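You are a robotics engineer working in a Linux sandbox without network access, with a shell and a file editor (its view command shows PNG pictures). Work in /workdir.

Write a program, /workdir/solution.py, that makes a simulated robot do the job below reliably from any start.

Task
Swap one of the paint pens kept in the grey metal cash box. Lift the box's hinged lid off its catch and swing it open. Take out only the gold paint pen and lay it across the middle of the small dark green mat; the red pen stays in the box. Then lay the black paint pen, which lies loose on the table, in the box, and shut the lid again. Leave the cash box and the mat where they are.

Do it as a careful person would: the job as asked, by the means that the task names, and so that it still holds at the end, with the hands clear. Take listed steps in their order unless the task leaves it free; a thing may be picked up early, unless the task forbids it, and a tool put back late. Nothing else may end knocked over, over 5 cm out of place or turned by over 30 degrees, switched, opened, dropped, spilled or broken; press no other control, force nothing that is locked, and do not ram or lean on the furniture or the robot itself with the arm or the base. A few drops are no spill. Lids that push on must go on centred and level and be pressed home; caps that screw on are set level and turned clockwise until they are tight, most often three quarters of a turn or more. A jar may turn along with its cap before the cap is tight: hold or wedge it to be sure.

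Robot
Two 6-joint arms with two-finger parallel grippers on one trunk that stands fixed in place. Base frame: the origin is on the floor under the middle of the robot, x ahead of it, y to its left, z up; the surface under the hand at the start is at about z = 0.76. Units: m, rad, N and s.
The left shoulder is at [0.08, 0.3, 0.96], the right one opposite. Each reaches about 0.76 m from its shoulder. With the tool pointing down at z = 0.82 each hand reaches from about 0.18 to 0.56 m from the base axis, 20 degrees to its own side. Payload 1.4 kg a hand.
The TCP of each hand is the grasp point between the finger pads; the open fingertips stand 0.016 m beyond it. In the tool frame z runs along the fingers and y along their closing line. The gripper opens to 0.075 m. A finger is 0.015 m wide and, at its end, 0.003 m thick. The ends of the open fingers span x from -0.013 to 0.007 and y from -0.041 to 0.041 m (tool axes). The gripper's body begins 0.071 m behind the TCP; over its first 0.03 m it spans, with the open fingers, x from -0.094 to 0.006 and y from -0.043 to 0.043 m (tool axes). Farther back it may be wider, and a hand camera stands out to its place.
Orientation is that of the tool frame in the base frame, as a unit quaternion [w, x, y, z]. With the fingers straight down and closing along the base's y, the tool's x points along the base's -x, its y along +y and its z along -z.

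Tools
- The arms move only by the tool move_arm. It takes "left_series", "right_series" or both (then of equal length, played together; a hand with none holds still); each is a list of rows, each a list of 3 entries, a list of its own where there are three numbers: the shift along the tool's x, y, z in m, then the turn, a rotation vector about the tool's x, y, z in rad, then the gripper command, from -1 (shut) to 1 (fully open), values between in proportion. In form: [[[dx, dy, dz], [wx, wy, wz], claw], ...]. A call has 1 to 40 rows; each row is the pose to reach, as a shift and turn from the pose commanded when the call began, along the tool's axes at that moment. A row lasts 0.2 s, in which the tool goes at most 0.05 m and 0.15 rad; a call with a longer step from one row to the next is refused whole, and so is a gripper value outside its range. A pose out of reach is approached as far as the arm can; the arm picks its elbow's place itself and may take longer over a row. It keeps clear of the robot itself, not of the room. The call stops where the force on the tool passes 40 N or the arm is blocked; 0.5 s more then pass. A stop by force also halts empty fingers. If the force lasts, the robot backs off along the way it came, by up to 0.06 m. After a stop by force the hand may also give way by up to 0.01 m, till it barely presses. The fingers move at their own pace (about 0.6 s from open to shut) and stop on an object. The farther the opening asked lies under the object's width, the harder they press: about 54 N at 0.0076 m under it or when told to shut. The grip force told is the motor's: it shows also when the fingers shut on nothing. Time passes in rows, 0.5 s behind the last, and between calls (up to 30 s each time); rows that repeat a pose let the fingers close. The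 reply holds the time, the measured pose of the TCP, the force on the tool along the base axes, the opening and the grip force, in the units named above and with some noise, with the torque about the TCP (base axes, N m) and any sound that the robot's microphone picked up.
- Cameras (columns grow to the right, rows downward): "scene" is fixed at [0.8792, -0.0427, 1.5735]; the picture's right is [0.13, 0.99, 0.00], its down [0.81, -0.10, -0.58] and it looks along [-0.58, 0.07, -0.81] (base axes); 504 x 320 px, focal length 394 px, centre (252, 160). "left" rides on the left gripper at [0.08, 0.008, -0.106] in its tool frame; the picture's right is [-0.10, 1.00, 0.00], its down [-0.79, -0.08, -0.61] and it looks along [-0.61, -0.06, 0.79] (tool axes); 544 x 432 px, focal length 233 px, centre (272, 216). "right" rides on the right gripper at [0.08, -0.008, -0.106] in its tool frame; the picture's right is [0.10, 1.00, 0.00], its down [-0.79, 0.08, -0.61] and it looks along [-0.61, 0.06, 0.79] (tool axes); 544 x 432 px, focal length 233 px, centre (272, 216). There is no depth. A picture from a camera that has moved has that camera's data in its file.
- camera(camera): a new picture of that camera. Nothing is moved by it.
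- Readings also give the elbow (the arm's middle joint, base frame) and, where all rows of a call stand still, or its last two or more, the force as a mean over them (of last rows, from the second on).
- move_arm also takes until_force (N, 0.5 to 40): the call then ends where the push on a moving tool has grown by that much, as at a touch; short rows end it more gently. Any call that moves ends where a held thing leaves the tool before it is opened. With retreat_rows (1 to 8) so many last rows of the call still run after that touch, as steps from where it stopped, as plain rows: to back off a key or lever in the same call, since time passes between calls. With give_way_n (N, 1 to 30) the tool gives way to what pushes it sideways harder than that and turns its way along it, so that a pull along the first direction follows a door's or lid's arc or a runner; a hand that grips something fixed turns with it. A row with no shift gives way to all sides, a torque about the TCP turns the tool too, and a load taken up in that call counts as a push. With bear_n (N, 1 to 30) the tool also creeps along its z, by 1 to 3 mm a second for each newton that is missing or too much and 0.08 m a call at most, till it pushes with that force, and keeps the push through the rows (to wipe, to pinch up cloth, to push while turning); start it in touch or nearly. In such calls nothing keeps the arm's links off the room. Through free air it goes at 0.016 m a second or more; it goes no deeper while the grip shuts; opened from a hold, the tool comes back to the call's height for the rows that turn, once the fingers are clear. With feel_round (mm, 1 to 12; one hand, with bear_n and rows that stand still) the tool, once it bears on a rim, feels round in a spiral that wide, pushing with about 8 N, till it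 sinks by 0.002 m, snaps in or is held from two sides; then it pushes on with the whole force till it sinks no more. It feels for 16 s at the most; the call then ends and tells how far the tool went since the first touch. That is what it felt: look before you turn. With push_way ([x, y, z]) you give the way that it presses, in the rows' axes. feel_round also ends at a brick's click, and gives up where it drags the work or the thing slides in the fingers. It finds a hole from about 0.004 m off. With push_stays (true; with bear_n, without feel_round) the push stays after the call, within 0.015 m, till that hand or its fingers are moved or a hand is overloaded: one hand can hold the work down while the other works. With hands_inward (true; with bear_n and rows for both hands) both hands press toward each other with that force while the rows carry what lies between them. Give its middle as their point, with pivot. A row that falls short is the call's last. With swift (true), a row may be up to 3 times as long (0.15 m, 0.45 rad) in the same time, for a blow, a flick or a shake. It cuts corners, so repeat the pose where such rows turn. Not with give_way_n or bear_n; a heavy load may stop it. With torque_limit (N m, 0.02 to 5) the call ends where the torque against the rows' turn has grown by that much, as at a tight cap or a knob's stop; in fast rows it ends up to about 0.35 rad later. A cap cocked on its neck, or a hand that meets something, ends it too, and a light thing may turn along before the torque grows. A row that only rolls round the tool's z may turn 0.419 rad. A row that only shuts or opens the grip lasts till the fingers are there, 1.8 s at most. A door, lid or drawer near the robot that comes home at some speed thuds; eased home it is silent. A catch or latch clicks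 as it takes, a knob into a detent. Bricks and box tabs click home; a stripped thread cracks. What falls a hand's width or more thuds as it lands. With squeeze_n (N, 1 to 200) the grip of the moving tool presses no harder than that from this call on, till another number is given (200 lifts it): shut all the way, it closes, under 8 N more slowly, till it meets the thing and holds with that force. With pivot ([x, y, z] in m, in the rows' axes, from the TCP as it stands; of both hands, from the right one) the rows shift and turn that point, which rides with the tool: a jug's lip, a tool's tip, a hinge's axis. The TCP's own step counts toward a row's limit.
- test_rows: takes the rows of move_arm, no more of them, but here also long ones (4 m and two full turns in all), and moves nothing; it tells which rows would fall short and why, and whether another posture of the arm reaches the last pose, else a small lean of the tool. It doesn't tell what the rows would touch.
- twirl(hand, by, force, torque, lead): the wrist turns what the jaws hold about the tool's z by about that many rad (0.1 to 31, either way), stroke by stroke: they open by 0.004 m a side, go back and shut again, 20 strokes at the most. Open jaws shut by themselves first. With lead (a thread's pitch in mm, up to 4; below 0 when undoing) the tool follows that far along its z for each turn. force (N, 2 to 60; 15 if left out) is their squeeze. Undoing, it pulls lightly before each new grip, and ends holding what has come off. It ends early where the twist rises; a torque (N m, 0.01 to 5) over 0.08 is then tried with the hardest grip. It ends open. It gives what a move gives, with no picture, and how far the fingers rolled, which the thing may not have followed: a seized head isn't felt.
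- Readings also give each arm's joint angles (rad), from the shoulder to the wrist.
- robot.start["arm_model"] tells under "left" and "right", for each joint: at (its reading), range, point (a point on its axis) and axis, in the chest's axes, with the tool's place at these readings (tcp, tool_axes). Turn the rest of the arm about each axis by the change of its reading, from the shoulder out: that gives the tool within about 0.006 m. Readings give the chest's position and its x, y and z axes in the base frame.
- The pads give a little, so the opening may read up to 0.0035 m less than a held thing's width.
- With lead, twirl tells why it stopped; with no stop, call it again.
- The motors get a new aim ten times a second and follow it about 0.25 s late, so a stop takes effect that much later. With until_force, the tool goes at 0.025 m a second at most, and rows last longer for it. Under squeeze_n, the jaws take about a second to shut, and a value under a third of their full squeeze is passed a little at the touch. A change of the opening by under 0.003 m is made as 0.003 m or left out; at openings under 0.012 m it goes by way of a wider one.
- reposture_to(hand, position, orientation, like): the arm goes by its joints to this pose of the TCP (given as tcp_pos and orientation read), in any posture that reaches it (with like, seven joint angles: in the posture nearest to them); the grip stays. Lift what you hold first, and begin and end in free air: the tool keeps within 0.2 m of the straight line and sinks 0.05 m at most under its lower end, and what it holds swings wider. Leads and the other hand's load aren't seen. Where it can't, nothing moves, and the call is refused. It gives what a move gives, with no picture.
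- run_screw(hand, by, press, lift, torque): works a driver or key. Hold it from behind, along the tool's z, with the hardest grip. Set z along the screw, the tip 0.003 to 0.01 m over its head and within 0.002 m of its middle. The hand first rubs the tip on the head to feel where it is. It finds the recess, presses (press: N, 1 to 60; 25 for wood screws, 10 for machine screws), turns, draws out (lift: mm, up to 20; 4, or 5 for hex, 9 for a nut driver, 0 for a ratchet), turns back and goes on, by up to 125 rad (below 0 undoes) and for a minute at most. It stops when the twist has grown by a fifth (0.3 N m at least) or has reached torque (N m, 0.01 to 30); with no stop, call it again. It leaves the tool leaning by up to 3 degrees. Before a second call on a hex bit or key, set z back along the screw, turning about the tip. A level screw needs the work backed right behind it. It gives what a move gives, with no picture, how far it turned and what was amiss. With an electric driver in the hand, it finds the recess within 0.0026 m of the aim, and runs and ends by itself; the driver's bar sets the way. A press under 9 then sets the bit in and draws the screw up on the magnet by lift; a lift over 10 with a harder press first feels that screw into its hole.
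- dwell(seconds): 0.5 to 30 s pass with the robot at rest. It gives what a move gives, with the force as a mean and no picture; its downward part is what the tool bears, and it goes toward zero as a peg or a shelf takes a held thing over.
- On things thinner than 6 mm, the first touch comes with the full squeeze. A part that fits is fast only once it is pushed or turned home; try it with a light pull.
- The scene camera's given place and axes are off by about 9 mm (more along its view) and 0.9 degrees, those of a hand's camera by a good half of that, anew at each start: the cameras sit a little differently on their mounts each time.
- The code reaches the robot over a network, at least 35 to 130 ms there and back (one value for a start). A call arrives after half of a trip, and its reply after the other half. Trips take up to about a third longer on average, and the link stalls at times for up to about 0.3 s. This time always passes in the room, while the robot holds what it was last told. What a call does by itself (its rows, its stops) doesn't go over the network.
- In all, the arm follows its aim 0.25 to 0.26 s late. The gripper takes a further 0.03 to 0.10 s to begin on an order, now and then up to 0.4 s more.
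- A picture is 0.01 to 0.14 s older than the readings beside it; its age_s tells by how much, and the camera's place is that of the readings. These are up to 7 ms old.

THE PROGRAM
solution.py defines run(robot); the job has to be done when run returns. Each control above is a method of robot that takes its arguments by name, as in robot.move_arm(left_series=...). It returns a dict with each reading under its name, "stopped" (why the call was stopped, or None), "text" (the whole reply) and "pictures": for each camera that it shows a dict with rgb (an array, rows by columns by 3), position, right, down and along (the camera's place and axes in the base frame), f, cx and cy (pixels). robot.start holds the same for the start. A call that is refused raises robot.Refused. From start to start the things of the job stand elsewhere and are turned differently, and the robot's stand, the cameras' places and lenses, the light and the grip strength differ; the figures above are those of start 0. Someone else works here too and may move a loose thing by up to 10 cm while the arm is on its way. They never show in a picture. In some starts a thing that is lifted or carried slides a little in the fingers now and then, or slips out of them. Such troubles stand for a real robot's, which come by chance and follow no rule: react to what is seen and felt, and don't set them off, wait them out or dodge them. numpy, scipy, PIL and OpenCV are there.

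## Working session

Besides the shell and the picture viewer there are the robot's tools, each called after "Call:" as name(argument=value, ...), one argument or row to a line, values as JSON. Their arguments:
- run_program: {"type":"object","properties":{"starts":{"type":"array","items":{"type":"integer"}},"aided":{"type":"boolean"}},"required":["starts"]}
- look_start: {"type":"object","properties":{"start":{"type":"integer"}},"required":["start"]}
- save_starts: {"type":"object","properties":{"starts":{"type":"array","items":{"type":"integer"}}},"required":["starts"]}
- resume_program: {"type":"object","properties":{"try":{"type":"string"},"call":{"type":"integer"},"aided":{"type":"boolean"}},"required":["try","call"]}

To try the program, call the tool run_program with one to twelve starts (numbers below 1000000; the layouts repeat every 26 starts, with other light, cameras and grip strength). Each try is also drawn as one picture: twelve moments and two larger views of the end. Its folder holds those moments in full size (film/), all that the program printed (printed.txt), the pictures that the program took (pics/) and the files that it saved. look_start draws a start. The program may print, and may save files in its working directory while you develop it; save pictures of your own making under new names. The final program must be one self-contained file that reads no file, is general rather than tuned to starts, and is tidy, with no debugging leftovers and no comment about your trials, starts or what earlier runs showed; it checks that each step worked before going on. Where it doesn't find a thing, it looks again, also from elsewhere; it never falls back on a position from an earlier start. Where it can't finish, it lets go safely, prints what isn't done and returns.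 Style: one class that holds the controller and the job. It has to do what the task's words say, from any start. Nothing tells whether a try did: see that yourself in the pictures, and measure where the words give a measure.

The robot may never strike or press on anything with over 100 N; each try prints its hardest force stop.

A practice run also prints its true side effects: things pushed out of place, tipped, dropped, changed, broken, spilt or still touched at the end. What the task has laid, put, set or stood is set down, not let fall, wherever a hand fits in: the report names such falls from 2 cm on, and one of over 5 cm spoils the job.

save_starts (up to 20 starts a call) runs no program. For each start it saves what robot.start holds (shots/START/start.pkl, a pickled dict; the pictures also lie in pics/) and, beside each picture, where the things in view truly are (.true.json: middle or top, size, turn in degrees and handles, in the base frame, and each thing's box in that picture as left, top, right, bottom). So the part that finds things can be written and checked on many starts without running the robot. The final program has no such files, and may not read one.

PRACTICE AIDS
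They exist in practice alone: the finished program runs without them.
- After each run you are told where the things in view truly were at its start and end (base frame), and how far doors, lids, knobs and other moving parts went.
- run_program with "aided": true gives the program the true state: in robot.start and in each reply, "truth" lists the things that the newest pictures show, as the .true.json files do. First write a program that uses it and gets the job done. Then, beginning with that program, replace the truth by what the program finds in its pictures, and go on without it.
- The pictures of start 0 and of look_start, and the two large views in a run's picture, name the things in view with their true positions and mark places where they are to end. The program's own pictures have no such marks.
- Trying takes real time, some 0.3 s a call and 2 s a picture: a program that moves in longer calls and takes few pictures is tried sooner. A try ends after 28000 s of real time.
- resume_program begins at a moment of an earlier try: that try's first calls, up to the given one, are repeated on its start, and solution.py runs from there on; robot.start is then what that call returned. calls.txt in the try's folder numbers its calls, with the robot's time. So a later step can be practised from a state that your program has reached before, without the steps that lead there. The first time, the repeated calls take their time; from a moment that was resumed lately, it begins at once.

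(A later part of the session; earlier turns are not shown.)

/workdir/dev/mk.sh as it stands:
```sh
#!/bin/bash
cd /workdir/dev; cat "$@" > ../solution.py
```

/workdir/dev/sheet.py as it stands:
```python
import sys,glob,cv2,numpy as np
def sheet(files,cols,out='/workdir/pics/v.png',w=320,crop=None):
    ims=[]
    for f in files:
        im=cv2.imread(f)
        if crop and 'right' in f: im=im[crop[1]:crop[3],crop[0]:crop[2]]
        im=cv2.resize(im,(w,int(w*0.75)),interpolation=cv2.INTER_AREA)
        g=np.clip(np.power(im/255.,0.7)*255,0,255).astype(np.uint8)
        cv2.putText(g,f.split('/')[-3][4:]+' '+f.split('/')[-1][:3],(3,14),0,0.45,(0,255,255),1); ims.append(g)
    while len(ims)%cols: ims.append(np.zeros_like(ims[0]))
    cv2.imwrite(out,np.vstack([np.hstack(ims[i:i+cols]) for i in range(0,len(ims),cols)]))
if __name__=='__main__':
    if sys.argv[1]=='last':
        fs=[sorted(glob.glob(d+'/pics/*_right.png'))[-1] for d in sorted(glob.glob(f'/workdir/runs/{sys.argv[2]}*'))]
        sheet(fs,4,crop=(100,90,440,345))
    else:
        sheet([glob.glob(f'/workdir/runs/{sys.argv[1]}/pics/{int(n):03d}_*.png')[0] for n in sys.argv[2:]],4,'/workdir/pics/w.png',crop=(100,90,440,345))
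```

Call:
run_program(
  starts=[124,125,126,127,128,129,130,131,132,133,134,135],
  aided=false,
)

```text
start 124: the program ran to its end; ended at 265 s after 279 calls; force stops 0; side effects: none; picture: runs/077_start124/film.png
truly, at the start (base frame, m): cash box lid middle [0.47, 0.148, 0.836], turned to -0.0 degrees (shut 0.0, open 105.0); small craft mat middle [0.457, -0.002, 0.761], turned -88.0 degrees; paint pen middle [0.336, -0.03, 0.766], turned -90.0 degrees; cash box middle [0.47, 0.15, 0.786], turned 0.0 degrees; ribbon offcut middle [0.64, -0.317, 0.762]; tape backing middle [0.627, -0.193, 0.76], its own corners [[0.63, -0.166, 0.76], [0.603, -0.18, 0.76], [0.624, -0.219, 0.76], [0.651, -0.205, 0.76]], 100% lying open; tape backing middle [0.574, -0.086, 0.76], its own corners [[0.61, -0.066, 0.76], [0.536, -0.07, 0.76], [0.538, -0.106, 0.76], [0.613, -0.102, 0.76]], 100% lying open; paint pen cap middle [0.283, -0.031, 0.766], turned -90.0 degrees; 50 dollar hang tag middle [0.402, 0.637, 0.76], turned -177.0 degrees; packed bath pouf middle [0.646, 0.567, 0.815], turned -86.0 degrees; 35 dollar hang tag middle [0.345, 0.637, 0.76], turned 180.0 degrees; body mist bottle middle [0.7, 0.509, 0.855], turned -85.0 degrees; curling ribbon coil middle [0.732, 0.188, 0.772]; curling ribbon middle [0.735, 0.185, 0.763]; 25 dollar hang tag middle [0.288, 0.637, 0.76], turned 177.0 degrees; fern gift bag middle [0.686, 0.551, 0.861]
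truly, at the end (base frame, m): cash box lid middle [0.478, 0.153, 0.836], turned to -0.0 degrees (shut 0.0, open 105.0); paint pen middle [0.46, 0.001, 0.768], turned -97.0 degrees; small craft mat middle [0.457, -0.002, 0.761], turned -88.0 degrees; water glass middle [0.3, -0.583, 0.813], turned -90.0 degrees; cash box middle [0.478, 0.155, 0.786], turned -1.0 degrees; 25 dollar hang tag middle [0.288, 0.637, 0.76], turned 177.0 degrees; 35 dollar hang tag middle [0.345, 0.637, 0.76], turned 180.0 degrees; empty gift bag middle [0.415, -0.665, 0.861]; 50 dollar hang tag middle [0.402, 0.637, 0.76], turned -177.0 degrees; paint pen cap middle [0.407, 0.007, 0.769], turned -97.0 degrees; ribbon offcut middle [0.64, -0.317, 0.762]; paper scrap middle [0.633, -0.452, 0.761], its own corners [[0.679, -0.416, 0.76], [0.574, -0.45, 0.76], [0.586, -0.488, 0.76], [0.691, -0.454, 0.76]], 100% lying open; tape backing middle [0.627, -0.193, 0.76], its own corners [[0.63, -0.166, 0.76], [0.603, -0.18, 0.76], [0.624, -0.219, 0.76], [0.651, -0.205, 0.76]], 100% lying open; tape backing middle [0.574, -0.086, 0.76], its own corners [[0.61, -0.066, 0.76], [0.536, -0.07, 0.76], [0.538, -0.106, 0.76], [0.613, -0.102, 0.76]], 100% lying open; packed bath pouf middle [0.646, 0.567, 0.815], turned -86.0 degrees; body mist bottle middle [0.7, 0.509, 0.855], turned -85.0 degrees
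truly, parts that move: cash box lid turns from 0 (shut) to 105 (open) degrees: -0 at the start, -0 to 105 on the way, -0 at the end
The gold pen lies across the mat, the black pen is in the box and the lid is shut.

start 125: the program ran to its end; ended at 313 s after 213 calls; force stops 0; side effects: pen was dropped, not set down; paint pen was let fall 8 cm into its place; picture: runs/077_start125/film.png
truly, at the start (base frame, m): cash box lid middle [0.47, 0.048, 0.836], turned to -0.0 degrees (shut 0.0, open 105.0); paint pen middle [0.436, 0.033, 0.77], turned -90.0 degrees; small craft mat middle [0.469, -0.181, 0.761], turned -27.0 degrees; paint pen middle [0.336, -0.13, 0.766], turned -90.0 degrees; paint pen cap middle [0.283, -0.131, 0.766], turned -90.0 degrees; tape backing middle [0.574, -0.186, 0.76], its own corners [[0.61, -0.166, 0.76], [0.536, -0.17, 0.76], [0.538, -0.206, 0.76], [0.613, -0.202, 0.76]], 100% lying open; tape backing middle [0.627, -0.293, 0.76], its own corners [[0.63, -0.266, 0.76], [0.603, -0.28, 0.76], [0.624, -0.319, 0.76], [0.651, -0.305, 0.76]], 100% lying open; 50 dollar hang tag middle [0.402, 0.537, 0.76], turned -177.0 degrees; 35 dollar hang tag middle [0.345, 0.537, 0.76], turned 180.0 degrees; cash box middle [0.47, 0.05, 0.786], turned 0.0 degrees; ribbon offcut middle [0.64, -0.417, 0.762]; fern gift bow middle [0.653, 0.441, 0.986], turned -88.0 degrees; fern gift bag middle [0.686, 0.451, 0.861]; fern gift bag front handle middle [0.671, 0.445, 1.003], turned -88.0 degrees; bottle cap middle [0.694, 0.484, 0.914], turned -83.0 degrees; cellophane sleeve middle [0.724, -0.212, 0.76], its own corners [[0.84, -0.197, 0.76], [0.672, -0.108, 0.76], [0.608, -0.227, 0.76], [0.776, -0.316, 0.76]], 100%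 lying open
truly, at the end (base frame, m): cash box lid middle [0.472, 0.051, 0.836], turned to -0.0 degrees (shut 0.0, open 105.0); paint pen middle [0.465, -0.179, 0.768], turned -26.0 degrees; small craft mat middle [0.469, -0.181, 0.761], turned -27.0 degrees; paint pen cap middle [0.442, -0.227, 0.768], turned -26.0 degrees; 35 dollar hang tag middle [0.345, 0.537, 0.76], turned 180.0 degrees; 50 dollar hang tag middle [0.402, 0.537, 0.76], turned -177.0 degrees; tape backing middle [0.574, -0.186, 0.76], its own corners [[0.61, -0.166, 0.76], [0.536, -0.17, 0.76], [0.538, -0.206, 0.76], [0.613, -0.202, 0.76]], 100% lying open; water glass middle [0.3, -0.683, 0.813], turned -90.0 degrees; cash box middle [0.472, 0.053, 0.786], turned 2.0 degrees; tape backing middle [0.627, -0.293, 0.76], its own corners [[0.63, -0.266, 0.76], [0.603, -0.28, 0.76], [0.624, -0.319, 0.76], [0.651, -0.305, 0.76]], 100% lying open; fern gift bow middle [0.653, 0.441, 0.986], turned -88.0 degrees; ribbon offcut middle [0.64, -0.417, 0.762]; fern gift bag front handle middle [0.671, 0.445, 1.003], turned -88.0 degrees; fern gift bag middle [0.686, 0.451, 0.861]; bottle cap middle [0.694, 0.484, 0.914], turned -83.0 degrees; paper scrap middle [0.633, -0.552, 0.761], its own corners [[0.679, -0.516, 0.76], [0.574, -0.55, 0.76], [0.586, -0.588, 0.76], [0.691, -0.554, 0.76]], 100% lying open
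truly, parts that move: cash box lid turns from 0 (shut) to 105 (open) degrees: -0 at the start, -0 to 105 on the way, -0 at the end
The gold pen lies across the mat, the black pen is in the box and the lid is shut.

start 126: the program ran to its end; ended at 266 s after 166 calls; force stops 0; side effects: none; picture: runs/077_start126/film.png
truly, at the start (base frame, m): cash box lid middle [0.52, 0.048, 0.836], turned to -0.0 degrees (shut 0.0, open 105.0); paint pen middle [0.486, 0.033, 0.77], turned -90.0 degrees; small craft mat middle [0.434, -0.24, 0.761], turned -35.0 degrees; paint pen middle [0.386, -0.13, 0.766], turned -90.0 degrees; paint pen cap middle [0.333, -0.131, 0.766], turned -90.0 degrees; 35 dollar hang tag middle [0.395, 0.537, 0.76], turned 180.0 degrees; 50 dollar hang tag middle [0.452, 0.537, 0.76], turned -177.0 degrees; 25 dollar hang tag middle [0.338, 0.537, 0.76], turned 177.0 degrees; tape backing middle [0.624, -0.186, 0.76], its own corners [[0.66, -0.166, 0.76], [0.586, -0.17, 0.76], [0.588, -0.206, 0.76], [0.663, -0.202, 0.76]], 100% lying open; cash box middle [0.52, 0.05, 0.786], turned 0.0 degrees; tape backing middle [0.677, -0.293, 0.76], its own corners [[0.68, -0.266, 0.76], [0.653, -0.28, 0.76], [0.674, -0.319, 0.76], [0.701, -0.305, 0.76]], 100% lying open; ribbon offcut middle [0.69, -0.417, 0.762]; fern gift bow middle [0.703, 0.441, 0.986], turned -88.0 degrees; fern gift bag middle [0.736, 0.451, 0.861]; body mist bottle middle [0.75, 0.409, 0.855], turned -85.0 degrees; fern gift bag front handle middle [0.721, 0.445, 1.003], turned -88.0 degrees
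truly, at the end (base frame, m): cash box lid middle [0.525, 0.049, 0.836], turned to -0.0 degrees (shut 0.0, open 105.0); paint pen middle [0.433, -0.24, 0.768], turned -35.0 degrees; small craft mat middle [0.434, -0.24, 0.761], turned -35.0 degrees; paint pen cap middle [0.404, -0.283, 0.769], turned -35.0 degrees; 25 dollar hang tag middle [0.338, 0.537, 0.76], turned 177.0 degrees; 35 dollar hang tag middle [0.395, 0.537, 0.76], turned 180.0 degrees; 50 dollar hang tag middle [0.452, 0.537, 0.76], turned -177.0 degrees; water glass middle [0.35, -0.683, 0.813], turned -90.0 degrees; tape backing middle [0.624, -0.186, 0.76], its own corners [[0.66, -0.166, 0.76], [0.586, -0.17, 0.76], [0.588, -0.206, 0.76], [0.663, -0.202, 0.76]], 100% lying open; cash box middle [0.525, 0.051, 0.786], turned -3.0 degrees; tape backing middle [0.677, -0.293, 0.76], its own corners [[0.68, -0.266, 0.76], [0.653, -0.28, 0.76], [0.674, -0.319, 0.76], [0.701, -0.305, 0.76]], 100% lying open; fern gift bow middle [0.703, 0.441, 0.986], turned -88.0 degrees; ribbon offcut middle [0.69, -0.417, 0.762]
truly, parts that move: cash box lid turns from 0 (shut) to 105 (open) degrees: -0 at the start, -0 to 105 on the way, -0 at the end
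The gold pen lies across the mat, the black pen is in the box and the lid is shut.

start 127: the program ran to its end; ended at 265 s after 278 calls; force stops 0; side effects: none; picture: runs/077_start127/film.png
truly, at the start (base frame, m): cash box lid middle [0.47, 0.148, 0.836], turned to -0.0 degrees (shut 0.0, open 105.0); small craft mat middle [0.406, -0.133, 0.761], turned -153.0 degrees; paint pen middle [0.336, -0.03, 0.766], turned -90.0 degrees; cash box middle [0.47, 0.15, 0.786], turned 0.0 degrees; ribbon offcut middle [0.64, -0.317, 0.762]; tape backing middle [0.627, -0.193, 0.76], its own corners [[0.63, -0.166, 0.76], [0.603, -0.18, 0.76], [0.624, -0.219, 0.76], [0.651, -0.205, 0.76]], 100% lying open; tape backing middle [0.574, -0.086, 0.76], its own corners [[0.61, -0.066, 0.76], [0.536, -0.07, 0.76], [0.538, -0.106, 0.76], [0.613, -0.102, 0.76]], 100% lying open; paper scrap middle [0.633, -0.452, 0.761], its own corners [[0.679, -0.416, 0.76], [0.574, -0.45, 0.76], [0.586, -0.488, 0.76], [0.691, -0.454, 0.76]], 100% lying open; paint pen cap middle [0.283, -0.031, 0.766], turned -90.0 degrees; soap box middle [0.665, -0.506, 0.79], turned -164.0 degrees; empty gift bag middle [0.415, -0.665, 0.861]; packed bath pouf middle [0.646, 0.567, 0.815], turned -86.0 degrees; body mist bottle middle [0.7, 0.509, 0.855], turned -85.0 degrees; curling ribbon coil middle [0.732, 0.188, 0.772]; empty gift bag back handle middle [0.415, -0.648, 1.007], turned -88.0 degrees; curling ribbon middle [0.735, 0.185, 0.763]
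truly, at the end (base frame, m): cash box lid middle [0.469, 0.147, 0.836], turned to -0.0 degrees (shut 0.0, open 105.0); paint pen middle [0.4, -0.129, 0.768], turned 26.0 degrees; small craft mat middle [0.406, -0.133, 0.761], turned -153.0 degrees; paint pen cap middle [0.423, -0.176, 0.769], turned 26.0 degrees; water glass middle [0.3, -0.583, 0.813], turned -90.0 degrees; cash box middle [0.469, 0.149, 0.786], turned -1.0 degrees; empty gift bag back handle middle [0.415, -0.648, 1.007], turned -88.0 degrees; empty gift bag middle [0.415, -0.665, 0.861]; empty gift bag front handle middle [0.415, -0.681, 1.001], turned -90.0 degrees; ribbon offcut middle [0.64, -0.317, 0.762]; paper scrap middle [0.633, -0.452, 0.761], its own corners [[0.679, -0.416, 0.76], [0.574, -0.45, 0.76], [0.586, -0.488, 0.76], [0.691, -0.454, 0.76]], 100% lying open; tape backing middle [0.627, -0.193, 0.76], its own corners [[0.63, -0.166, 0.76], [0.603, -0.18, 0.76], [0.624, -0.219, 0.76], [0.651, -0.205, 0.76]], 100% lying open; tape backing middle [0.574, -0.086, 0.76], its own corners [[0.61, -0.066, 0.76], [0.536, -0.07, 0.76], [0.538, -0.106, 0.76], [0.613, -0.102, 0.76]], 100% lying open; packed bath pouf middle [0.646, 0.567, 0.815], turned -86.0 degrees; soap box middle [0.665, -0.506, 0.79], turned -164.0 degrees; body mist bottle middle [0.7, 0.509, 0.855], turned -85.0 degrees
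truly, parts that move: cash box lid turns from 0 (shut) to 105 (open) degrees: -0 at the start, -0 to 105 on the way, -0 at the end
The gold pen lies across the mat, the black pen is in the box and the lid is shut.

start 128: the program ran to its end; ended at 319 s after 240 calls; force stops 0; side effects: none; picture: runs/077_start128/film.png
truly, at the start (base frame, m): cash box lid middle [0.47, 0.148, 0.836], turned to -0.0 degrees (shut 0.0, open 105.0); small craft mat middle [0.416, -0.229, 0.761], turned 122.0 degrees; paint pen middle [0.336, -0.03, 0.766], turned -90.0 degrees; cash box middle [0.47, 0.15, 0.786], turned 0.0 degrees; ribbon offcut middle [0.64, -0.317, 0.762]; tape backing middle [0.627, -0.193, 0.76], its own corners [[0.63, -0.166, 0.76], [0.603, -0.18, 0.76], [0.624, -0.219, 0.76], [0.651, -0.205, 0.76]], 100% lying open; tape backing middle [0.574, -0.086, 0.76], its own corners [[0.61, -0.066, 0.76], [0.536, -0.07, 0.76], [0.538, -0.106, 0.76], [0.613, -0.102, 0.76]], 100% lying open; water glass middle [0.3, -0.583, 0.813], turned -90.0 degrees; paper scrap middle [0.633, -0.452, 0.761], its own corners [[0.679, -0.416, 0.76], [0.574, -0.45, 0.76], [0.586, -0.488, 0.76], [0.691, -0.454, 0.76]], 100% lying open; paint pen cap middle [0.283, -0.031, 0.766], turned -90.0 degrees; soap box middle [0.665, -0.506, 0.79], turned -164.0 degrees; empty gift bag middle [0.415, -0.665, 0.861]; packed bath pouf middle [0.646, 0.567, 0.815], turned -86.0 degrees; curling ribbon coil middle [0.732, 0.188, 0.772]; body mist bottle middle [0.7, 0.509, 0.855], turned -85.0 degrees; empty gift bag back handle middle [0.415, -0.648, 1.007], turned -88.0 degrees
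truly, at the end (base frame, m): cash box lid middle [0.469, 0.129, 0.836], turned to -0.0 degrees (shut 0.0, open 105.0); paint pen middle [0.415, -0.231, 0.768], turned -55.0 degrees; small craft mat middle [0.416, -0.229, 0.761], turned 122.0 degrees; paint pen cap middle [0.372, -0.262, 0.768], turned -55.0 degrees; water glass middle [0.3, -0.583, 0.813], turned -90.0 degrees; cash box middle [0.469, 0.131, 0.786], turned -5.0 degrees; paint pen middle [0.484, 0.129, 0.77], turned -95.0 degrees; empty gift bag back handle middle [0.415, -0.648, 1.007], turned -88.0 degrees; empty gift bag middle [0.415, -0.665, 0.861]; ribbon offcut middle [0.64, -0.317, 0.762]; paper scrap middle [0.633, -0.452, 0.761], its own corners [[0.679, -0.416, 0.76], [0.574, -0.45, 0.76], [0.586, -0.488, 0.76], [0.691, -0.454, 0.76]], 100% lying open; tape backing middle [0.627, -0.193, 0.76], its own corners [[0.63, -0.166, 0.76], [0.603, -0.18, 0.76], [0.624, -0.219, 0.76], [0.651, -0.205, 0.76]], 100% lying open; tape backing middle [0.574, -0.086, 0.76], its own corners [[0.61, -0.066, 0.76], [0.536, -0.07, 0.76], [0.538, -0.106, 0.76], [0.613, -0.102, 0.76]], 100% lying open; packed bath pouf middle [0.646, 0.567, 0.815], turned -86.0 degrees; soap box middle [0.665, -0.506, 0.79], turned -164.0 degrees; body mist bottle middle [0.7, 0.509, 0.855], turned -85.0 degrees
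truly, parts that move: cash box lid turns from 0 (shut) to 105 (open) degrees: -0 at the start, -0 to 105 on the way, -0 at the end
The gold pen lies across the mat, the black pen is in the box and the lid is shut.

start 129: the program ran to its end; ended at 290 s after 177 calls; force stops 0; side effects: none; picture: runs/077_start129/film.png
truly, at the start (base frame, m): cash box lid middle [0.57, 0.048, 0.836], turned to -0.0 degrees (shut 0.0, open 105.0); paint pen middle [0.536, 0.033, 0.77], turned -90.0 degrees; small craft mat middle [0.575, -0.329, 0.761], turned 12.0 degrees; paint pen middle [0.436, -0.13, 0.766], turned -90.0 degrees; paint pen cap middle [0.383, -0.131, 0.766], turned -90.0 degrees; 25 dollar hang tag middle [0.388, 0.537, 0.76], turned 177.0 degrees; 35 dollar hang tag middle [0.445, 0.537, 0.76], turned 180.0 degrees; 50 dollar hang tag middle [0.502, 0.537, 0.76], turned -177.0 degrees; paint pen cap middle [0.484, 0.032, 0.77], turned -90.0 degrees; cash box middle [0.57, 0.05, 0.786], turned 0.0 degrees; tape backing middle [0.674, -0.186, 0.76], its own corners [[0.71, -0.166, 0.76], [0.636, -0.17, 0.76], [0.638, -0.206, 0.76], [0.713, -0.202, 0.76]], 100% lying open; tape backing middle [0.727, -0.293, 0.76], its own corners [[0.73, -0.266, 0.76], [0.703, -0.28, 0.76], [0.724, -0.319, 0.76], [0.751, -0.305, 0.76]], 100% lying open; water glass middle [0.4, -0.683, 0.813], turned -90.0 degrees; packed bath pouf middle [0.746, 0.467, 0.815], turned -86.0 degrees; fern gift bow middle [0.753, 0.441, 0.986], turned -88.0 degrees; fern gift bag middle [0.786, 0.451, 0.861]
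truly, at the end (base frame, m): cash box lid middle [0.573, 0.061, 0.836], turned to -0.0 degrees (shut 0.0, open 105.0); paint pen middle [0.578, -0.332, 0.768], turned -167.0 degrees; small craft mat middle [0.575, -0.329, 0.761], turned 12.0 degrees; 25 dollar hang tag middle [0.388, 0.537, 0.76], turned 177.0 degrees; 35 dollar hang tag middle [0.445, 0.537, 0.76], turned 180.0 degrees; paint pen cap middle [0.566, -0.281, 0.769], turned -167.0 degrees; 50 dollar hang tag middle [0.502, 0.537, 0.76], turned -177.0 degrees; water glass middle [0.4, -0.683, 0.813], turned -90.0 degrees; cash box middle [0.573, 0.063, 0.786], turned 3.0 degrees; tape backing middle [0.674, -0.186, 0.76], its own corners [[0.71, -0.166, 0.76], [0.636, -0.17, 0.76], [0.638, -0.206, 0.76], [0.713, -0.202, 0.76]], 100% lying open
truly, parts that move: cash box lid turns from 0 (shut) to 105 (open) degrees: -0 at the start, -0 to 105 on the way, -0 at the end
The gold pen lies across the mat, the black pen is in the box and the lid is shut.

start 130: the program ran to its end; ended at 266 s after 173 calls; force stops 0; side effects: none; picture: runs/077_start130/film.png
truly, at the start (base frame, m): cash box lid middle [0.52, 0.098, 0.836], turned to -0.0 degrees (shut 0.0, open 105.0); small craft mat middle [0.524, -0.116, 0.761], turned 78.0 degrees; paint pen middle [0.386, -0.08, 0.766], turned -90.0 degrees; paint pen cap middle [0.333, -0.081, 0.766], turned -90.0 degrees; cash box middle [0.52, 0.1, 0.786], turned 0.0 degrees; paint pen middle [0.536, 0.1, 0.77], turned -90.0 degrees; tape backing middle [0.624, -0.136, 0.76], its own corners [[0.66, -0.116, 0.76], [0.586, -0.12, 0.76], [0.588, -0.156, 0.76], [0.663, -0.152, 0.76]], 100% lying open; tape backing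 middle [0.677, -0.243, 0.76], its own corners [[0.68, -0.216, 0.76], [0.653, -0.23, 0.76], [0.674, -0.269, 0.76], [0.701, -0.255, 0.76]], 100% lying open; 35 dollar hang tag middle [0.395, 0.587, 0.76], turned 180.0 degrees; 50 dollar hang tag middle [0.452, 0.587, 0.76], turned -177.0 degrees; 25 dollar hang tag middle [0.338, 0.587, 0.76], turned 177.0 degrees; ribbon offcut middle [0.69, -0.367, 0.762]; packed bath pouf middle [0.696, 0.517, 0.815], turned -86.0 degrees; fern gift bow middle [0.703, 0.491, 0.986], turned -88.0 degrees; body mist bottle middle [0.75, 0.459, 0.855], turned -85.0 degrees; fern gift bag middle [0.736, 0.501, 0.861]
truly, at the end (base frame, m): cash box lid middle [0.52, 0.099, 0.836], turned to -0.0 degrees (shut 0.0, open 105.0); paint pen middle [0.532, -0.118, 0.769], turned -102.0 degrees; small craft mat middle [0.525, -0.116, 0.761], turned 78.0 degrees; 25 dollar hang tag middle [0.338, 0.587, 0.76], turned 177.0 degrees; 35 dollar hang tag middle [0.395, 0.587, 0.76], turned 180.0 degrees; water glass middle [0.35, -0.633, 0.813], turned -90.0 degrees; paint pen cap middle [0.48, -0.109, 0.77], turned -102.0 degrees; 50 dollar hang tag middle [0.452, 0.587, 0.76], turned -177.0 degrees; cash box middle [0.52, 0.102, 0.786], turned 1.0 degrees; tape backing middle [0.624, -0.136, 0.76], its own corners [[0.66, -0.116, 0.76], [0.586, -0.12, 0.76], [0.588, -0.156, 0.76], [0.663, -0.152, 0.76]], 100% lying open; empty gift bag middle [0.465, -0.715, 0.861]; tape backing middle [0.677, -0.243, 0.76], its own corners [[0.68, -0.216, 0.76], [0.653, -0.23, 0.76], [0.674, -0.269, 0.76], [0.701, -0.255, 0.76]], 100% lying open; ribbon offcut middle [0.69, -0.367, 0.762]; fern gift bow middle [0.703, 0.491, 0.986], turned -88.0 degrees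; packed bath pouf middle [0.696, 0.517, 0.815], turned -86.0 degrees
truly, parts that move: cash box lid turns from 0 (shut) to 105 (open) degrees: -0 at the start, -0 to 105 on the way, -0 at the end
The gold pen lies across the mat, the black pen is in the box and the lid is shut.

start 131: the program ran to its end; ended at 321 s after 212 calls; force stops 0; side effects: none; picture: runs/077_start131/film.png
truly, at the start (base frame, m): cash box lid middle [0.52, 0.048, 0.836], turned to -0.0 degrees (shut 0.0, open 105.0); paint pen middle [0.486, 0.033, 0.77], turned -90.0 degrees; small craft mat middle [0.491, -0.358, 0.761], turned -77.0 degrees; paint pen middle [0.386, -0.13, 0.766], turned -90.0 degrees; paint pen cap middle [0.333, -0.131, 0.766], turned -90.0 degrees; 35 dollar hang tag middle [0.395, 0.537, 0.76], turned 180.0 degrees; 50 dollar hang tag middle [0.452, 0.537, 0.76], turned -177.0 degrees; 25 dollar hang tag middle [0.338, 0.537, 0.76], turned 177.0 degrees; tape backing middle [0.624, -0.186, 0.76], its own corners [[0.66, -0.166, 0.76], [0.586, -0.17, 0.76], [0.588, -0.206, 0.76], [0.663, -0.202, 0.76]], 100% lying open; cash box middle [0.52, 0.05, 0.786], turned 0.0 degrees; tape backing middle [0.677, -0.293, 0.76], its own corners [[0.68, -0.266, 0.76], [0.653, -0.28, 0.76], [0.674, -0.319, 0.76], [0.701, -0.305, 0.76]], 100% lying open; packed bath pouf middle [0.696, 0.467, 0.815], turned -86.0 degrees; fern gift bag middle [0.736, 0.451, 0.861]; water glass middle [0.35, -0.683, 0.813], turned -90.0 degrees; shower gel bottle middle [0.744, 0.484, 0.837], turned -83.0 degrees; tape roll middle [0.711, -0.08, 0.769], turned -90.0 degrees
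truly, at the end (base frame, m): cash box lid middle [0.524, 0.052, 0.836], turned to -0.0 degrees (shut 0.0, open 105.0); paint pen middle [0.489, -0.356, 0.768], turned -76.0 degrees; small craft mat middle [0.491, -0.358, 0.761], turned -77.0 degrees; paint pen cap middle [0.438, -0.37, 0.768], turned -76.0 degrees; 25 dollar hang tag middle [0.338, 0.537, 0.76], turned 177.0 degrees; 35 dollar hang tag middle [0.395, 0.537, 0.76], turned 180.0 degrees; 50 dollar hang tag middle [0.452, 0.537, 0.76], turned -177.0 degrees; water glass middle [0.35, -0.683, 0.813], turned -90.0 degrees; tape backing middle [0.624, -0.186, 0.76], its own corners [[0.66, -0.166, 0.76], [0.586, -0.17, 0.76], [0.588, -0.206, 0.76], [0.663, -0.202, 0.76]], 100% lying open; cash box middle [0.524, 0.054, 0.786], turned 1.0 degrees; tape backing middle [0.677, -0.293, 0.76], its own corners [[0.68, -0.266, 0.76], [0.653, -0.28, 0.76], [0.674, -0.319, 0.76], [0.701, -0.305, 0.76]], 100% lying open; packed bath pouf middle [0.696, 0.467, 0.815], turned -86.0 degrees
truly, parts that move: cash box lid turns from 0 (shut) to 105 (open) degrees: -0 at the start, -0 to 105 on the way, -0 at the end
The gold pen lies across the mat, the black pen is in the box and the lid is shut.

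start 132: the program ran to its end; ended at 358 s after 253 calls; force stops 0; side effects: none; picture: runs/077_start132/film.png
truly, at the start (base frame, m): cash box lid middle [0.52, 0.098, 0.836], turned to -0.0 degrees (shut 0.0, open 105.0); small craft mat middle [0.541, -0.217, 0.761], turned -78.0 degrees; paint pen middle [0.386, -0.08, 0.766], turned -90.0 degrees; paint pen cap middle [0.333, -0.081, 0.766], turned -90.0 degrees; cash box middle [0.52, 0.1, 0.786], turned 0.0 degrees; tape backing middle [0.624, -0.136, 0.76], its own corners [[0.66, -0.116, 0.76], [0.586, -0.12, 0.76], [0.588, -0.156, 0.76], [0.663, -0.152, 0.76]], 100% lying open; tape backing middle [0.677, -0.243, 0.76], its own corners [[0.68, -0.216, 0.76], [0.653, -0.23, 0.76], [0.674, -0.269, 0.76], [0.701, -0.255, 0.76]], 100% lying open; 35 dollar hang tag middle [0.395, 0.587, 0.76], turned 180.0 degrees; 50 dollar hang tag middle [0.452, 0.587, 0.76], turned -177.0 degrees; ribbon offcut middle [0.69, -0.367, 0.762]; water glass middle [0.35, -0.633, 0.813], turned -90.0 degrees; paper scrap middle [0.683, -0.502, 0.761], its own corners [[0.729, -0.466, 0.76], [0.624, -0.5, 0.76], [0.636, -0.538, 0.76], [0.741, -0.504, 0.76]], 100% lying open; packed bath pouf middle [0.696, 0.517, 0.815], turned -86.0 degrees; fern gift bow middle [0.703, 0.491, 0.986], turned -88.0 degrees; body mist bottle middle [0.75, 0.459, 0.855], turned -85.0 degrees; fern gift bag middle [0.736, 0.501, 0.861]
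truly, at the end (base frame, m): cash box lid middle [0.521, 0.109, 0.836], turned to -0.0 degrees (shut 0.0, open 105.0); paint pen middle [0.547, -0.211, 0.769], turned -79.0 degrees; small craft mat middle [0.54, -0.217, 0.761], turned -78.0 degrees; paint pen cap middle [0.496, -0.221, 0.769], turned -79.0 degrees; 35 dollar hang tag middle [0.395, 0.587, 0.76], turned 180.0 degrees; water glass middle [0.35, -0.633, 0.813], turned -90.0 degrees; 50 dollar hang tag middle [0.452, 0.587, 0.76], turned -177.0 degrees; cash box middle [0.521, 0.112, 0.786], turned 3.0 degrees; tape backing middle [0.624, -0.136, 0.76], its own corners [[0.66, -0.116, 0.76], [0.586, -0.12, 0.76], [0.588, -0.156, 0.76], [0.663, -0.152, 0.76]], 100% lying open; empty gift bag middle [0.465, -0.715, 0.861]; tape backing middle [0.677, -0.243, 0.76], its own corners [[0.68, -0.216, 0.76], [0.653, -0.23, 0.76], [0.674, -0.269, 0.76], [0.701, -0.255, 0.76]], 100% lying open; ribbon offcut middle [0.69, -0.367, 0.762]; fern gift bow middle [0.703, 0.491, 0.986], turned -88.0 degrees; packed bath pouf middle [0.696, 0.517, 0.815], turned -86.0 degrees
truly, parts that move: cash box lid turns from 0 (shut) to 105 (open) degrees: -0 at the start, -0 to 105 on the way, -0 at the end
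The gold pen lies across the mat, the black pen is in the box and the lid is shut.

start 133: the program ran to its end; ended at 266 s after 183 calls; force stops 0; side effects: none; picture: runs/077_start133/film.png
truly, at the start (base frame, m): cash box lid middle [0.47, 0.098, 0.836], turned to -0.0 degrees (shut 0.0, open 105.0); small craft mat middle [0.392, -0.227, 0.761], turned 138.0 degrees; paint pen middle [0.336, -0.08, 0.766], turned -90.0 degrees; cash box middle [0.47, 0.1, 0.786], turned 0.0 degrees; tape backing middle [0.627, -0.243, 0.76], its own corners [[0.63, -0.216, 0.76], [0.603, -0.23, 0.76], [0.624, -0.269, 0.76], [0.651, -0.255, 0.76]], 100% lying open; tape backing middle [0.574, -0.136, 0.76], its own corners [[0.61, -0.116, 0.76], [0.536, -0.12, 0.76], [0.538, -0.156, 0.76], [0.613, -0.152, 0.76]], 100% lying open; paint pen cap middle [0.283, -0.081, 0.766], turned -90.0 degrees; ribbon offcut middle [0.64, -0.367, 0.762]; 50 dollar hang tag middle [0.402, 0.587, 0.76], turned -177.0 degrees; paper scrap middle [0.633, -0.502, 0.761], its own corners [[0.679, -0.466, 0.76], [0.574, -0.5, 0.76], [0.586, -0.538, 0.76], [0.691, -0.504, 0.76]], 100% lying open; packed bath pouf middle [0.646, 0.517, 0.815], turned -86.0 degrees; fern gift bow middle [0.653, 0.491, 0.986], turned -88.0 degrees; water glass middle [0.3, -0.633, 0.813], turned -90.0 degrees; fern gift bag middle [0.686, 0.501, 0.861]; fern gift bag front handle middle [0.671, 0.495, 1.003], turned -88.0 degrees; cellophane sleeve middle [0.724, -0.162, 0.76], its own corners [[0.84, -0.147, 0.76], [0.672, -0.058, 0.76], [0.608, -0.177, 0.76], [0.776, -0.266, 0.76]], 100% lying open
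truly, at the end (base frame, m): cash box lid middle [0.477, 0.1, 0.836], turned to -0.0 degrees (shut 0.0, open 105.0); paint pen middle [0.396, -0.227, 0.768], turned -42.0 degrees; small craft mat middle [0.392, -0.227, 0.761], turned 138.0 degrees; paint pen cap middle [0.362, -0.266, 0.769], turned -42.0 degrees; water glass middle [0.3, -0.633, 0.813], turned -90.0 degrees; 50 dollar hang tag middle [0.402, 0.587, 0.76], turned -177.0 degrees; cash box middle [0.477, 0.102, 0.786], turned 1.0 degrees; tape backing middle [0.574, -0.136, 0.76], its own corners [[0.61, -0.116, 0.76], [0.536, -0.12, 0.76], [0.538, -0.156, 0.76], [0.613, -0.152, 0.76]], 100% lying open; tape backing middle [0.627, -0.243, 0.76], its own corners [[0.63, -0.216, 0.76], [0.603, -0.23, 0.76], [0.624, -0.269, 0.76], [0.651, -0.255, 0.76]], 100% lying open; ribbon offcut middle [0.64, -0.367, 0.762]; empty gift bag back handle middle [0.415, -0.698, 1.007], turned -88.0 degrees; fern gift bow middle [0.653, 0.491, 0.986], turned -88.0 degrees; empty gift bag middle [0.415, -0.715, 0.861]; packed bath pouf middle [0.646, 0.517, 0.815], turned -86.0 degrees; paper scrap middle [0.633, -0.502, 0.761], its own corners [[0.679, -0.466, 0.76], [0.574, -0.5, 0.76], [0.586, -0.538, 0.76], [0.691, -0.504, 0.76]], 100% lying open; fern gift bag front handle middle [0.671, 0.495, 1.003], turned -88.0 degrees
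truly, parts that move: cash box lid turns from 0 (shut) to 105 (open) degrees: -0 at the start, -0 to 105 on the way, -0 at the end
The gold pen lies across the mat, the black pen is in the box and the lid is shut.

start 134: the program ran to its end; ended at 272 s after 183 calls; force stops 1, the hardest at 40 N; side effects: none; picture: runs/077_start134/film.png
truly, at the start (base frame, m): cash box lid middle [0.47, 0.098, 0.836], turned to -0.0 degrees (shut 0.0, open 105.0); small craft mat middle [0.405, -0.153, 0.761], turned -41.0 degrees; paint pen middle [0.336, -0.08, 0.766], turned -90.0 degrees; cash box middle [0.47, 0.1, 0.786], turned 0.0 degrees; tape backing middle [0.627, -0.243, 0.76], its own corners [[0.63, -0.216, 0.76], [0.603, -0.23, 0.76], [0.624, -0.269, 0.76], [0.651, -0.255, 0.76]], 100% lying open; tape backing middle [0.574, -0.136, 0.76], its own corners [[0.61, -0.116, 0.76], [0.536, -0.12, 0.76], [0.538, -0.156, 0.76], [0.613, -0.152, 0.76]], 100% lying open; paint pen cap middle [0.283, -0.081, 0.766], turned -90.0 degrees; ribbon offcut middle [0.64, -0.367, 0.762]; 50 dollar hang tag middle [0.402, 0.587, 0.76], turned -177.0 degrees; 35 dollar hang tag middle [0.345, 0.587, 0.76], turned 180.0 degrees; paper scrap middle [0.633, -0.502, 0.761], its own corners [[0.679, -0.466, 0.76], [0.574, -0.5, 0.76], [0.586, -0.538, 0.76], [0.691, -0.504, 0.76]], 100% lying open; packed bath pouf middle [0.646, 0.517, 0.815], turned -86.0 degrees; 25 dollar hang tag middle [0.288, 0.587, 0.76], turned 177.0 degrees; fern gift bow middle [0.653, 0.491, 0.986], turned -88.0 degrees; body mist bottle middle [0.7, 0.459, 0.855], turned -85.0 degrees; clear cap middle [0.7, 0.459, 0.934], turned -85.0 degrees
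truly, at the end (base frame, m): cash box lid middle [0.474, 0.099, 0.836], turned to -0.0 degrees (shut 0.0, open 105.0); paint pen middle [0.409, -0.154, 0.768], turned -43.0 degrees; small craft mat middle [0.405, -0.153, 0.761], turned -41.0 degrees; paint pen cap middle [0.374, -0.193, 0.768], turned -43.0 degrees; 25 dollar hang tag middle [0.288, 0.587, 0.76], turned 177.0 degrees; 35 dollar hang tag middle [0.345, 0.587, 0.76], turned 180.0 degrees; water glass middle [0.3, -0.633, 0.813], turned -90.0 degrees; 50 dollar hang tag middle [0.402, 0.587, 0.76], turned -177.0 degrees; cash box middle [0.474, 0.101, 0.786], turned 1.0 degrees; tape backing middle [0.627, -0.243, 0.76], its own corners [[0.63, -0.216, 0.76], [0.603, -0.23, 0.76], [0.624, -0.269, 0.76], [0.651, -0.255, 0.76]], 100% lying open; tape backing middle [0.574, -0.136, 0.76], its own corners [[0.61, -0.116, 0.76], [0.536, -0.12, 0.76], [0.538, -0.156, 0.76], [0.613, -0.152, 0.76]], 100% lying open; ribbon offcut middle [0.64, -0.367, 0.762]; fern gift bow middle [0.653, 0.491, 0.986], turned -88.0 degrees; empty gift bag middle [0.415, -0.715, 0.861]; packed bath pouf middle [0.646, 0.517, 0.815], turned -86.0 degrees; clear cap middle [0.7, 0.459, 0.934], turned -85.0 degrees
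truly, parts that move: cash box lid turns from 0 (shut) to 105 (open) degrees: -0 at the start, -0 to 105 on the way, -0 at the end
The gold pen lies across the mat, the black pen is in the box and the lid is shut.

start 135: the program ran to its end; ended at 272 s after 173 calls; force stops 0; side effects: none; picture: runs/077_start135/film.png
truly, at the start (base frame, m): cash box lid middle [0.52, 0.098, 0.836], turned to -0.0 degrees (shut 0.0, open 105.0); small craft mat middle [0.488, -0.258, 0.761], turned 159.0 degrees; paint pen middle [0.386, -0.08, 0.766], turned -90.0 degrees; paint pen cap middle [0.333, -0.081, 0.766], turned -90.0 degrees; cash box middle [0.52, 0.1, 0.786], turned 0.0 degrees; tape backing middle [0.624, -0.136, 0.76], its own corners [[0.66, -0.116, 0.76], [0.586, -0.12, 0.76], [0.588, -0.156, 0.76], [0.663, -0.152, 0.76]], 100% lying open; tape backing middle [0.677, -0.243, 0.76], its own corners [[0.68, -0.216, 0.76], [0.653, -0.23, 0.76], [0.674, -0.269, 0.76], [0.701, -0.255, 0.76]], 100% lying open; 35 dollar hang tag middle [0.395, 0.587, 0.76], turned 180.0 degrees; 50 dollar hang tag middle [0.452, 0.587, 0.76], turned -177.0 degrees; ribbon offcut middle [0.69, -0.367, 0.762]; water glass middle [0.35, -0.633, 0.813], turned -90.0 degrees; paper scrap middle [0.683, -0.502, 0.761], its own corners [[0.729, -0.466, 0.76], [0.624, -0.5, 0.76], [0.636, -0.538, 0.76], [0.741, -0.504, 0.76]], 100% lying open; packed bath pouf middle [0.696, 0.517, 0.815], turned -86.0 degrees; fern gift bow middle [0.703, 0.491, 0.986], turned -88.0 degrees; body mist bottle middle [0.75, 0.459, 0.855], turned -85.0 degrees; fern gift bag middle [0.736, 0.501, 0.861]
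truly, at the end (base frame, m): cash box lid middle [0.523, 0.106, 0.836], turned to -0.0 degrees (shut 0.0, open 105.0); paint pen middle [0.491, -0.247, 0.769], turned -25.0 degrees; small craft mat middle [0.485, -0.258, 0.761], turned 159.0 degrees; paint pen cap middle [0.469, -0.295, 0.77], turned -25.0 degrees; 35 dollar hang tag middle [0.395, 0.587, 0.76], turned 180.0 degrees; water glass middle [0.35, -0.633, 0.813], turned -90.0 degrees; 50 dollar hang tag middle [0.452, 0.587, 0.76], turned -177.0 degrees; cash box middle [0.523, 0.108, 0.786], turned 0.0 degrees; empty gift bag back handle middle [0.465, -0.698, 1.007], turned -88.0 degrees; tape backing middle [0.624, -0.136, 0.76], its own corners [[0.66, -0.116, 0.76], [0.586, -0.12, 0.76], [0.588, -0.156, 0.76], [0.663, -0.152, 0.76]], 100% lying open; empty gift bag middle [0.465, -0.715, 0.861]; tape backing middle [0.677, -0.243, 0.76], its own corners [[0.68, -0.216, 0.76], [0.653, -0.23, 0.76], [0.674, -0.269, 0.76], [0.701, -0.255, 0.76]], 100% lying open; empty gift bag front handle middle [0.465, -0.731, 1.001], turned -90.0 degrees; ribbon offcut middle [0.69, -0.367, 0.762]; fern gift bow middle [0.703, 0.491, 0.986], turned -88.0 degrees; packed bath pouf middle [0.696, 0.517, 0.815], turned -86.0 degrees
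truly, parts that move: cash box lid turns from 0 (shut) to 105 (open) degrees: -0 at the start, -0 to 105 on the way, -0 at the end
The gold pen lies across the mat, the black pen is in the box and the lid is shut.
```

View /workdir/runs/077_start125/film.png

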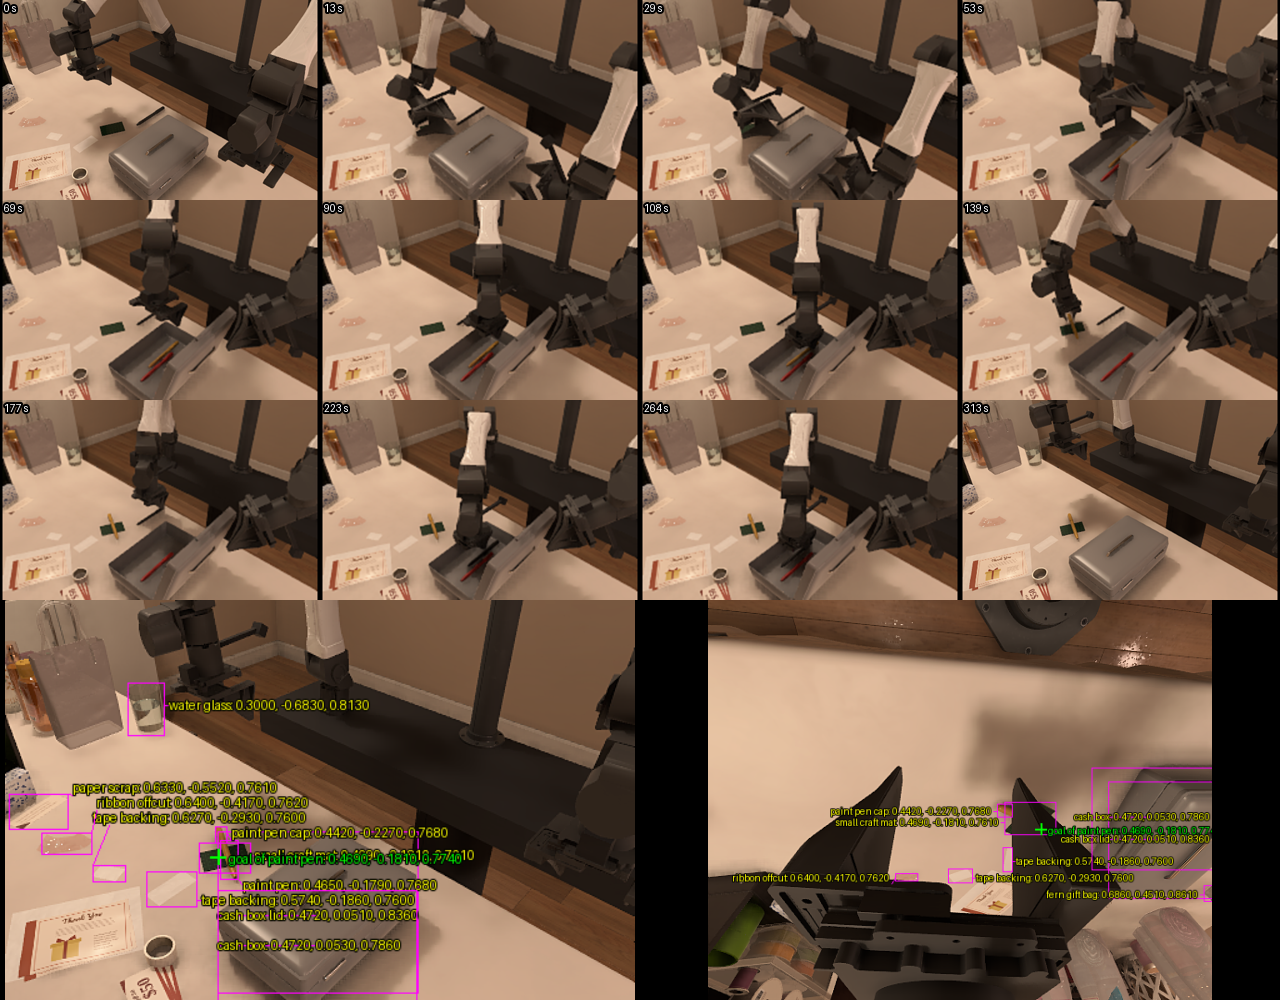

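```bash
cd /workdir; for d in runs/077_start*; do echo $d $(grep -c reposture $d/calls.txt) $(wc -l < $d/calls.txt); done; awk '{if(p)printf "%s:%s%.1f ", $1, substr($4,1,1), $2-p; p=$2} END{print ""}' runs/077_start125/calls.txt; ls runs/077_start125/pics | grep png | tr '\n' ' '; python dev/sheet.py last 077
```

```text
runs/077_start124 0 279
runs/077_start125 2 213
runs/077_start126 0 166
runs/077_start127 0 278
runs/077_start128 0 240
runs/077_start129 0 177
runs/077_start130 0 173
runs/077_start131 2 212
runs/077_start132 2 253
runs/077_start133 0 183
runs/077_start134 2 183
runs/077_start135 0 173
2:c0.0 3:c0.1 4:m2.8 5:c0.0 6:m3.8 7:c0.1 8:m1.1 9:m3.1 10:m0.8 11:m0.8 12:m0.7 13:m0.8 14:m0.8 15:m0.7 16:m0.8 17:m0.8 18:m0.7 19:m0.8 20:m0.8 21:m0.7 22:m0.8 23:m1.0 24:m0.9 25:m0.8 26:m0.8 27:m0.8 28:m0.7 29:m1.0 30:m1.2 31:m1.7 32:m3.4 33:m1.0 34:m2.0 35:m1.7 36:m1.0 37:m0.8 38:m1.3 39:m4.8 40:m6.0 41:m2.6 42:m1.1 43:m3.6 44:m0.8 45:c0.1 46:c0.3 47:c0.3 48:m1.7 49:c0.1 50:c0.1 51:m1.8 52:c0.0 53:m2.3 54:c0.0 55:c0.3 56:t0.5 57:t0.1 58:m1.5 59:c0.0 60:t0.3 61:t0.1 62:m1.3 63:m2.5 64:m2.6 65:m2.7 66:m2.6 67:m2.5 68:m2.6 69:m1.2 70:t0.1 71:m1.3 72:m2.5 73:c0.1 74:t0.2 75:m2.6 76:m2.6 77:m1.6 78:m2.5 79:m2.6 80:m2.0 81:m1.1 82:m1.6 83:t0.2 84:m2.4 85:c0.1 86:t0.8 87:m2.8 88:m2.5 89:m2.6 90:m2.6 91:m2.7 92:m2.9 93:m2.8 94:m1.2 95:c0.0 96:t0.7 97:m2.9 98:m1.2 99:m1.4 100:m1.5 101:m2.5 102:c0.0 103:m0.9 104:c0.1 105:m2.4 106:c0.1 107:c0.3 108:m1.7 109:c0.1 110:t0.3 111:t0.2 112:m1.1 113:c0.1 114:t0.2 115:t0.0 116:m0.9 117:m2.6 118:m2.5 119:m2.6 120:m2.6 121:m2.6 122:m2.6 123:m2.5 124:m2.6 125:m1.2 126:t0.1 127:m1.3 128:m2.6 129:c0.0 130:t0.2 131:m2.6 132:m2.6 133:m1.7 134:m2.8 135:m2.6 136:m1.7 137:m1.2 138:m1.6 139:t0.1 140:m2.6 141:r0.8 142:r0.8 143:m1.0 144:c0.1 145:c0.3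 146:m0.9 147:c0.0 148:c0.3 149:t0.4 150:t0.1 151:m1.1 152:c0.0 153:t0.3 154:t0.0 155:m1.3 156:m2.6 157:m2.6 158:m2.5 159:m2.6 160:m2.6 161:m2.5 162:m2.6 163:m1.3 164:t0.1 165:m1.3 166:m2.5 167:c0.1 168:t0.2 169:m2.6 170:m2.6 171:m1.5 172:m2.6 173:m2.6 174:m1.8 175:m1.1 176:m1.6 177:t0.1 178:m1.0 179:m2.6 180:m2.5 181:m2.6 182:m2.6 183:m2.6 184:m2.5 185:m2.6 186:m2.7 187:m1.3 188:m1.6 189:m1.3 190:c0.1 191:c0.3 192:m1.9 193:c0.1 194:m2.5 195:c0.0 196:c0.4 197:m3.6 198:m0.8 199:m5.5 200:m3.6 201:c0.1 202:m2.1 203:m2.8 204:m1.5 205:m1.4 206:m1.9 207:m1.7 208:m2.4 209:m3.6 210:m1.3 211:m1.0 212:m1.0 213:m3.0 
000_left.png 000_right.png 000_scene.png 002_right.png 003_scene.png 005_right.png 008_scene.png 055_right.png 056_right.png 057_scene.png 059_right.png 060_scene.png 062_right.png 064_right.png 065_right.png 070_right.png 088_right.png 103_right.png 116_right.png 124_right.png 126_right.png 129_right.png 130_right.png 132_right.png 136_right.png 155_right.png 172_right.png 173_right.png 175_right.png 176_right.png 180_right.png 197_right.png 223_right.png 224_right.png 226_right.png 228_right.png 229_right.png 235_scene.png 
```

```bash
cd /workdir; python dev/sheet.py 077_start125 136 155 172 173 176 180 197 224; cat src/mk.sh; cat src/t11.py; ls src; grep -l "let fall" -r runs/*/printed.txt 2>/dev/null | head
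```

```text
#!/bin/bash
cd /workdir/src; cat [0-9][0-9]_*.py dev.py "$@" > ../solution.py; python -m py_compile ../solution.py
def run(robot):
    c=Dev(robot); logged(c,c.swap)
00_head.py
02_vision.py
05_class.py
10_motion.py
20_sight.py
30_catch.py
40_lid.py
50_pens.py
60_job.py
dev.py
emb.py
fin.sh
mk.sh
off.py
old_40_lid_handle.txt
state.txt
t1.py
t10.py
t11.py
t12.py
t13.py
t14.py
t15.py
t16.py
t17.py
t18.py
t19.py
t2.py
t20.py
t21.py
t22.py
t3.py
t4.py
t5.py
t6.py
t7.py
t8.py
t9.py
```

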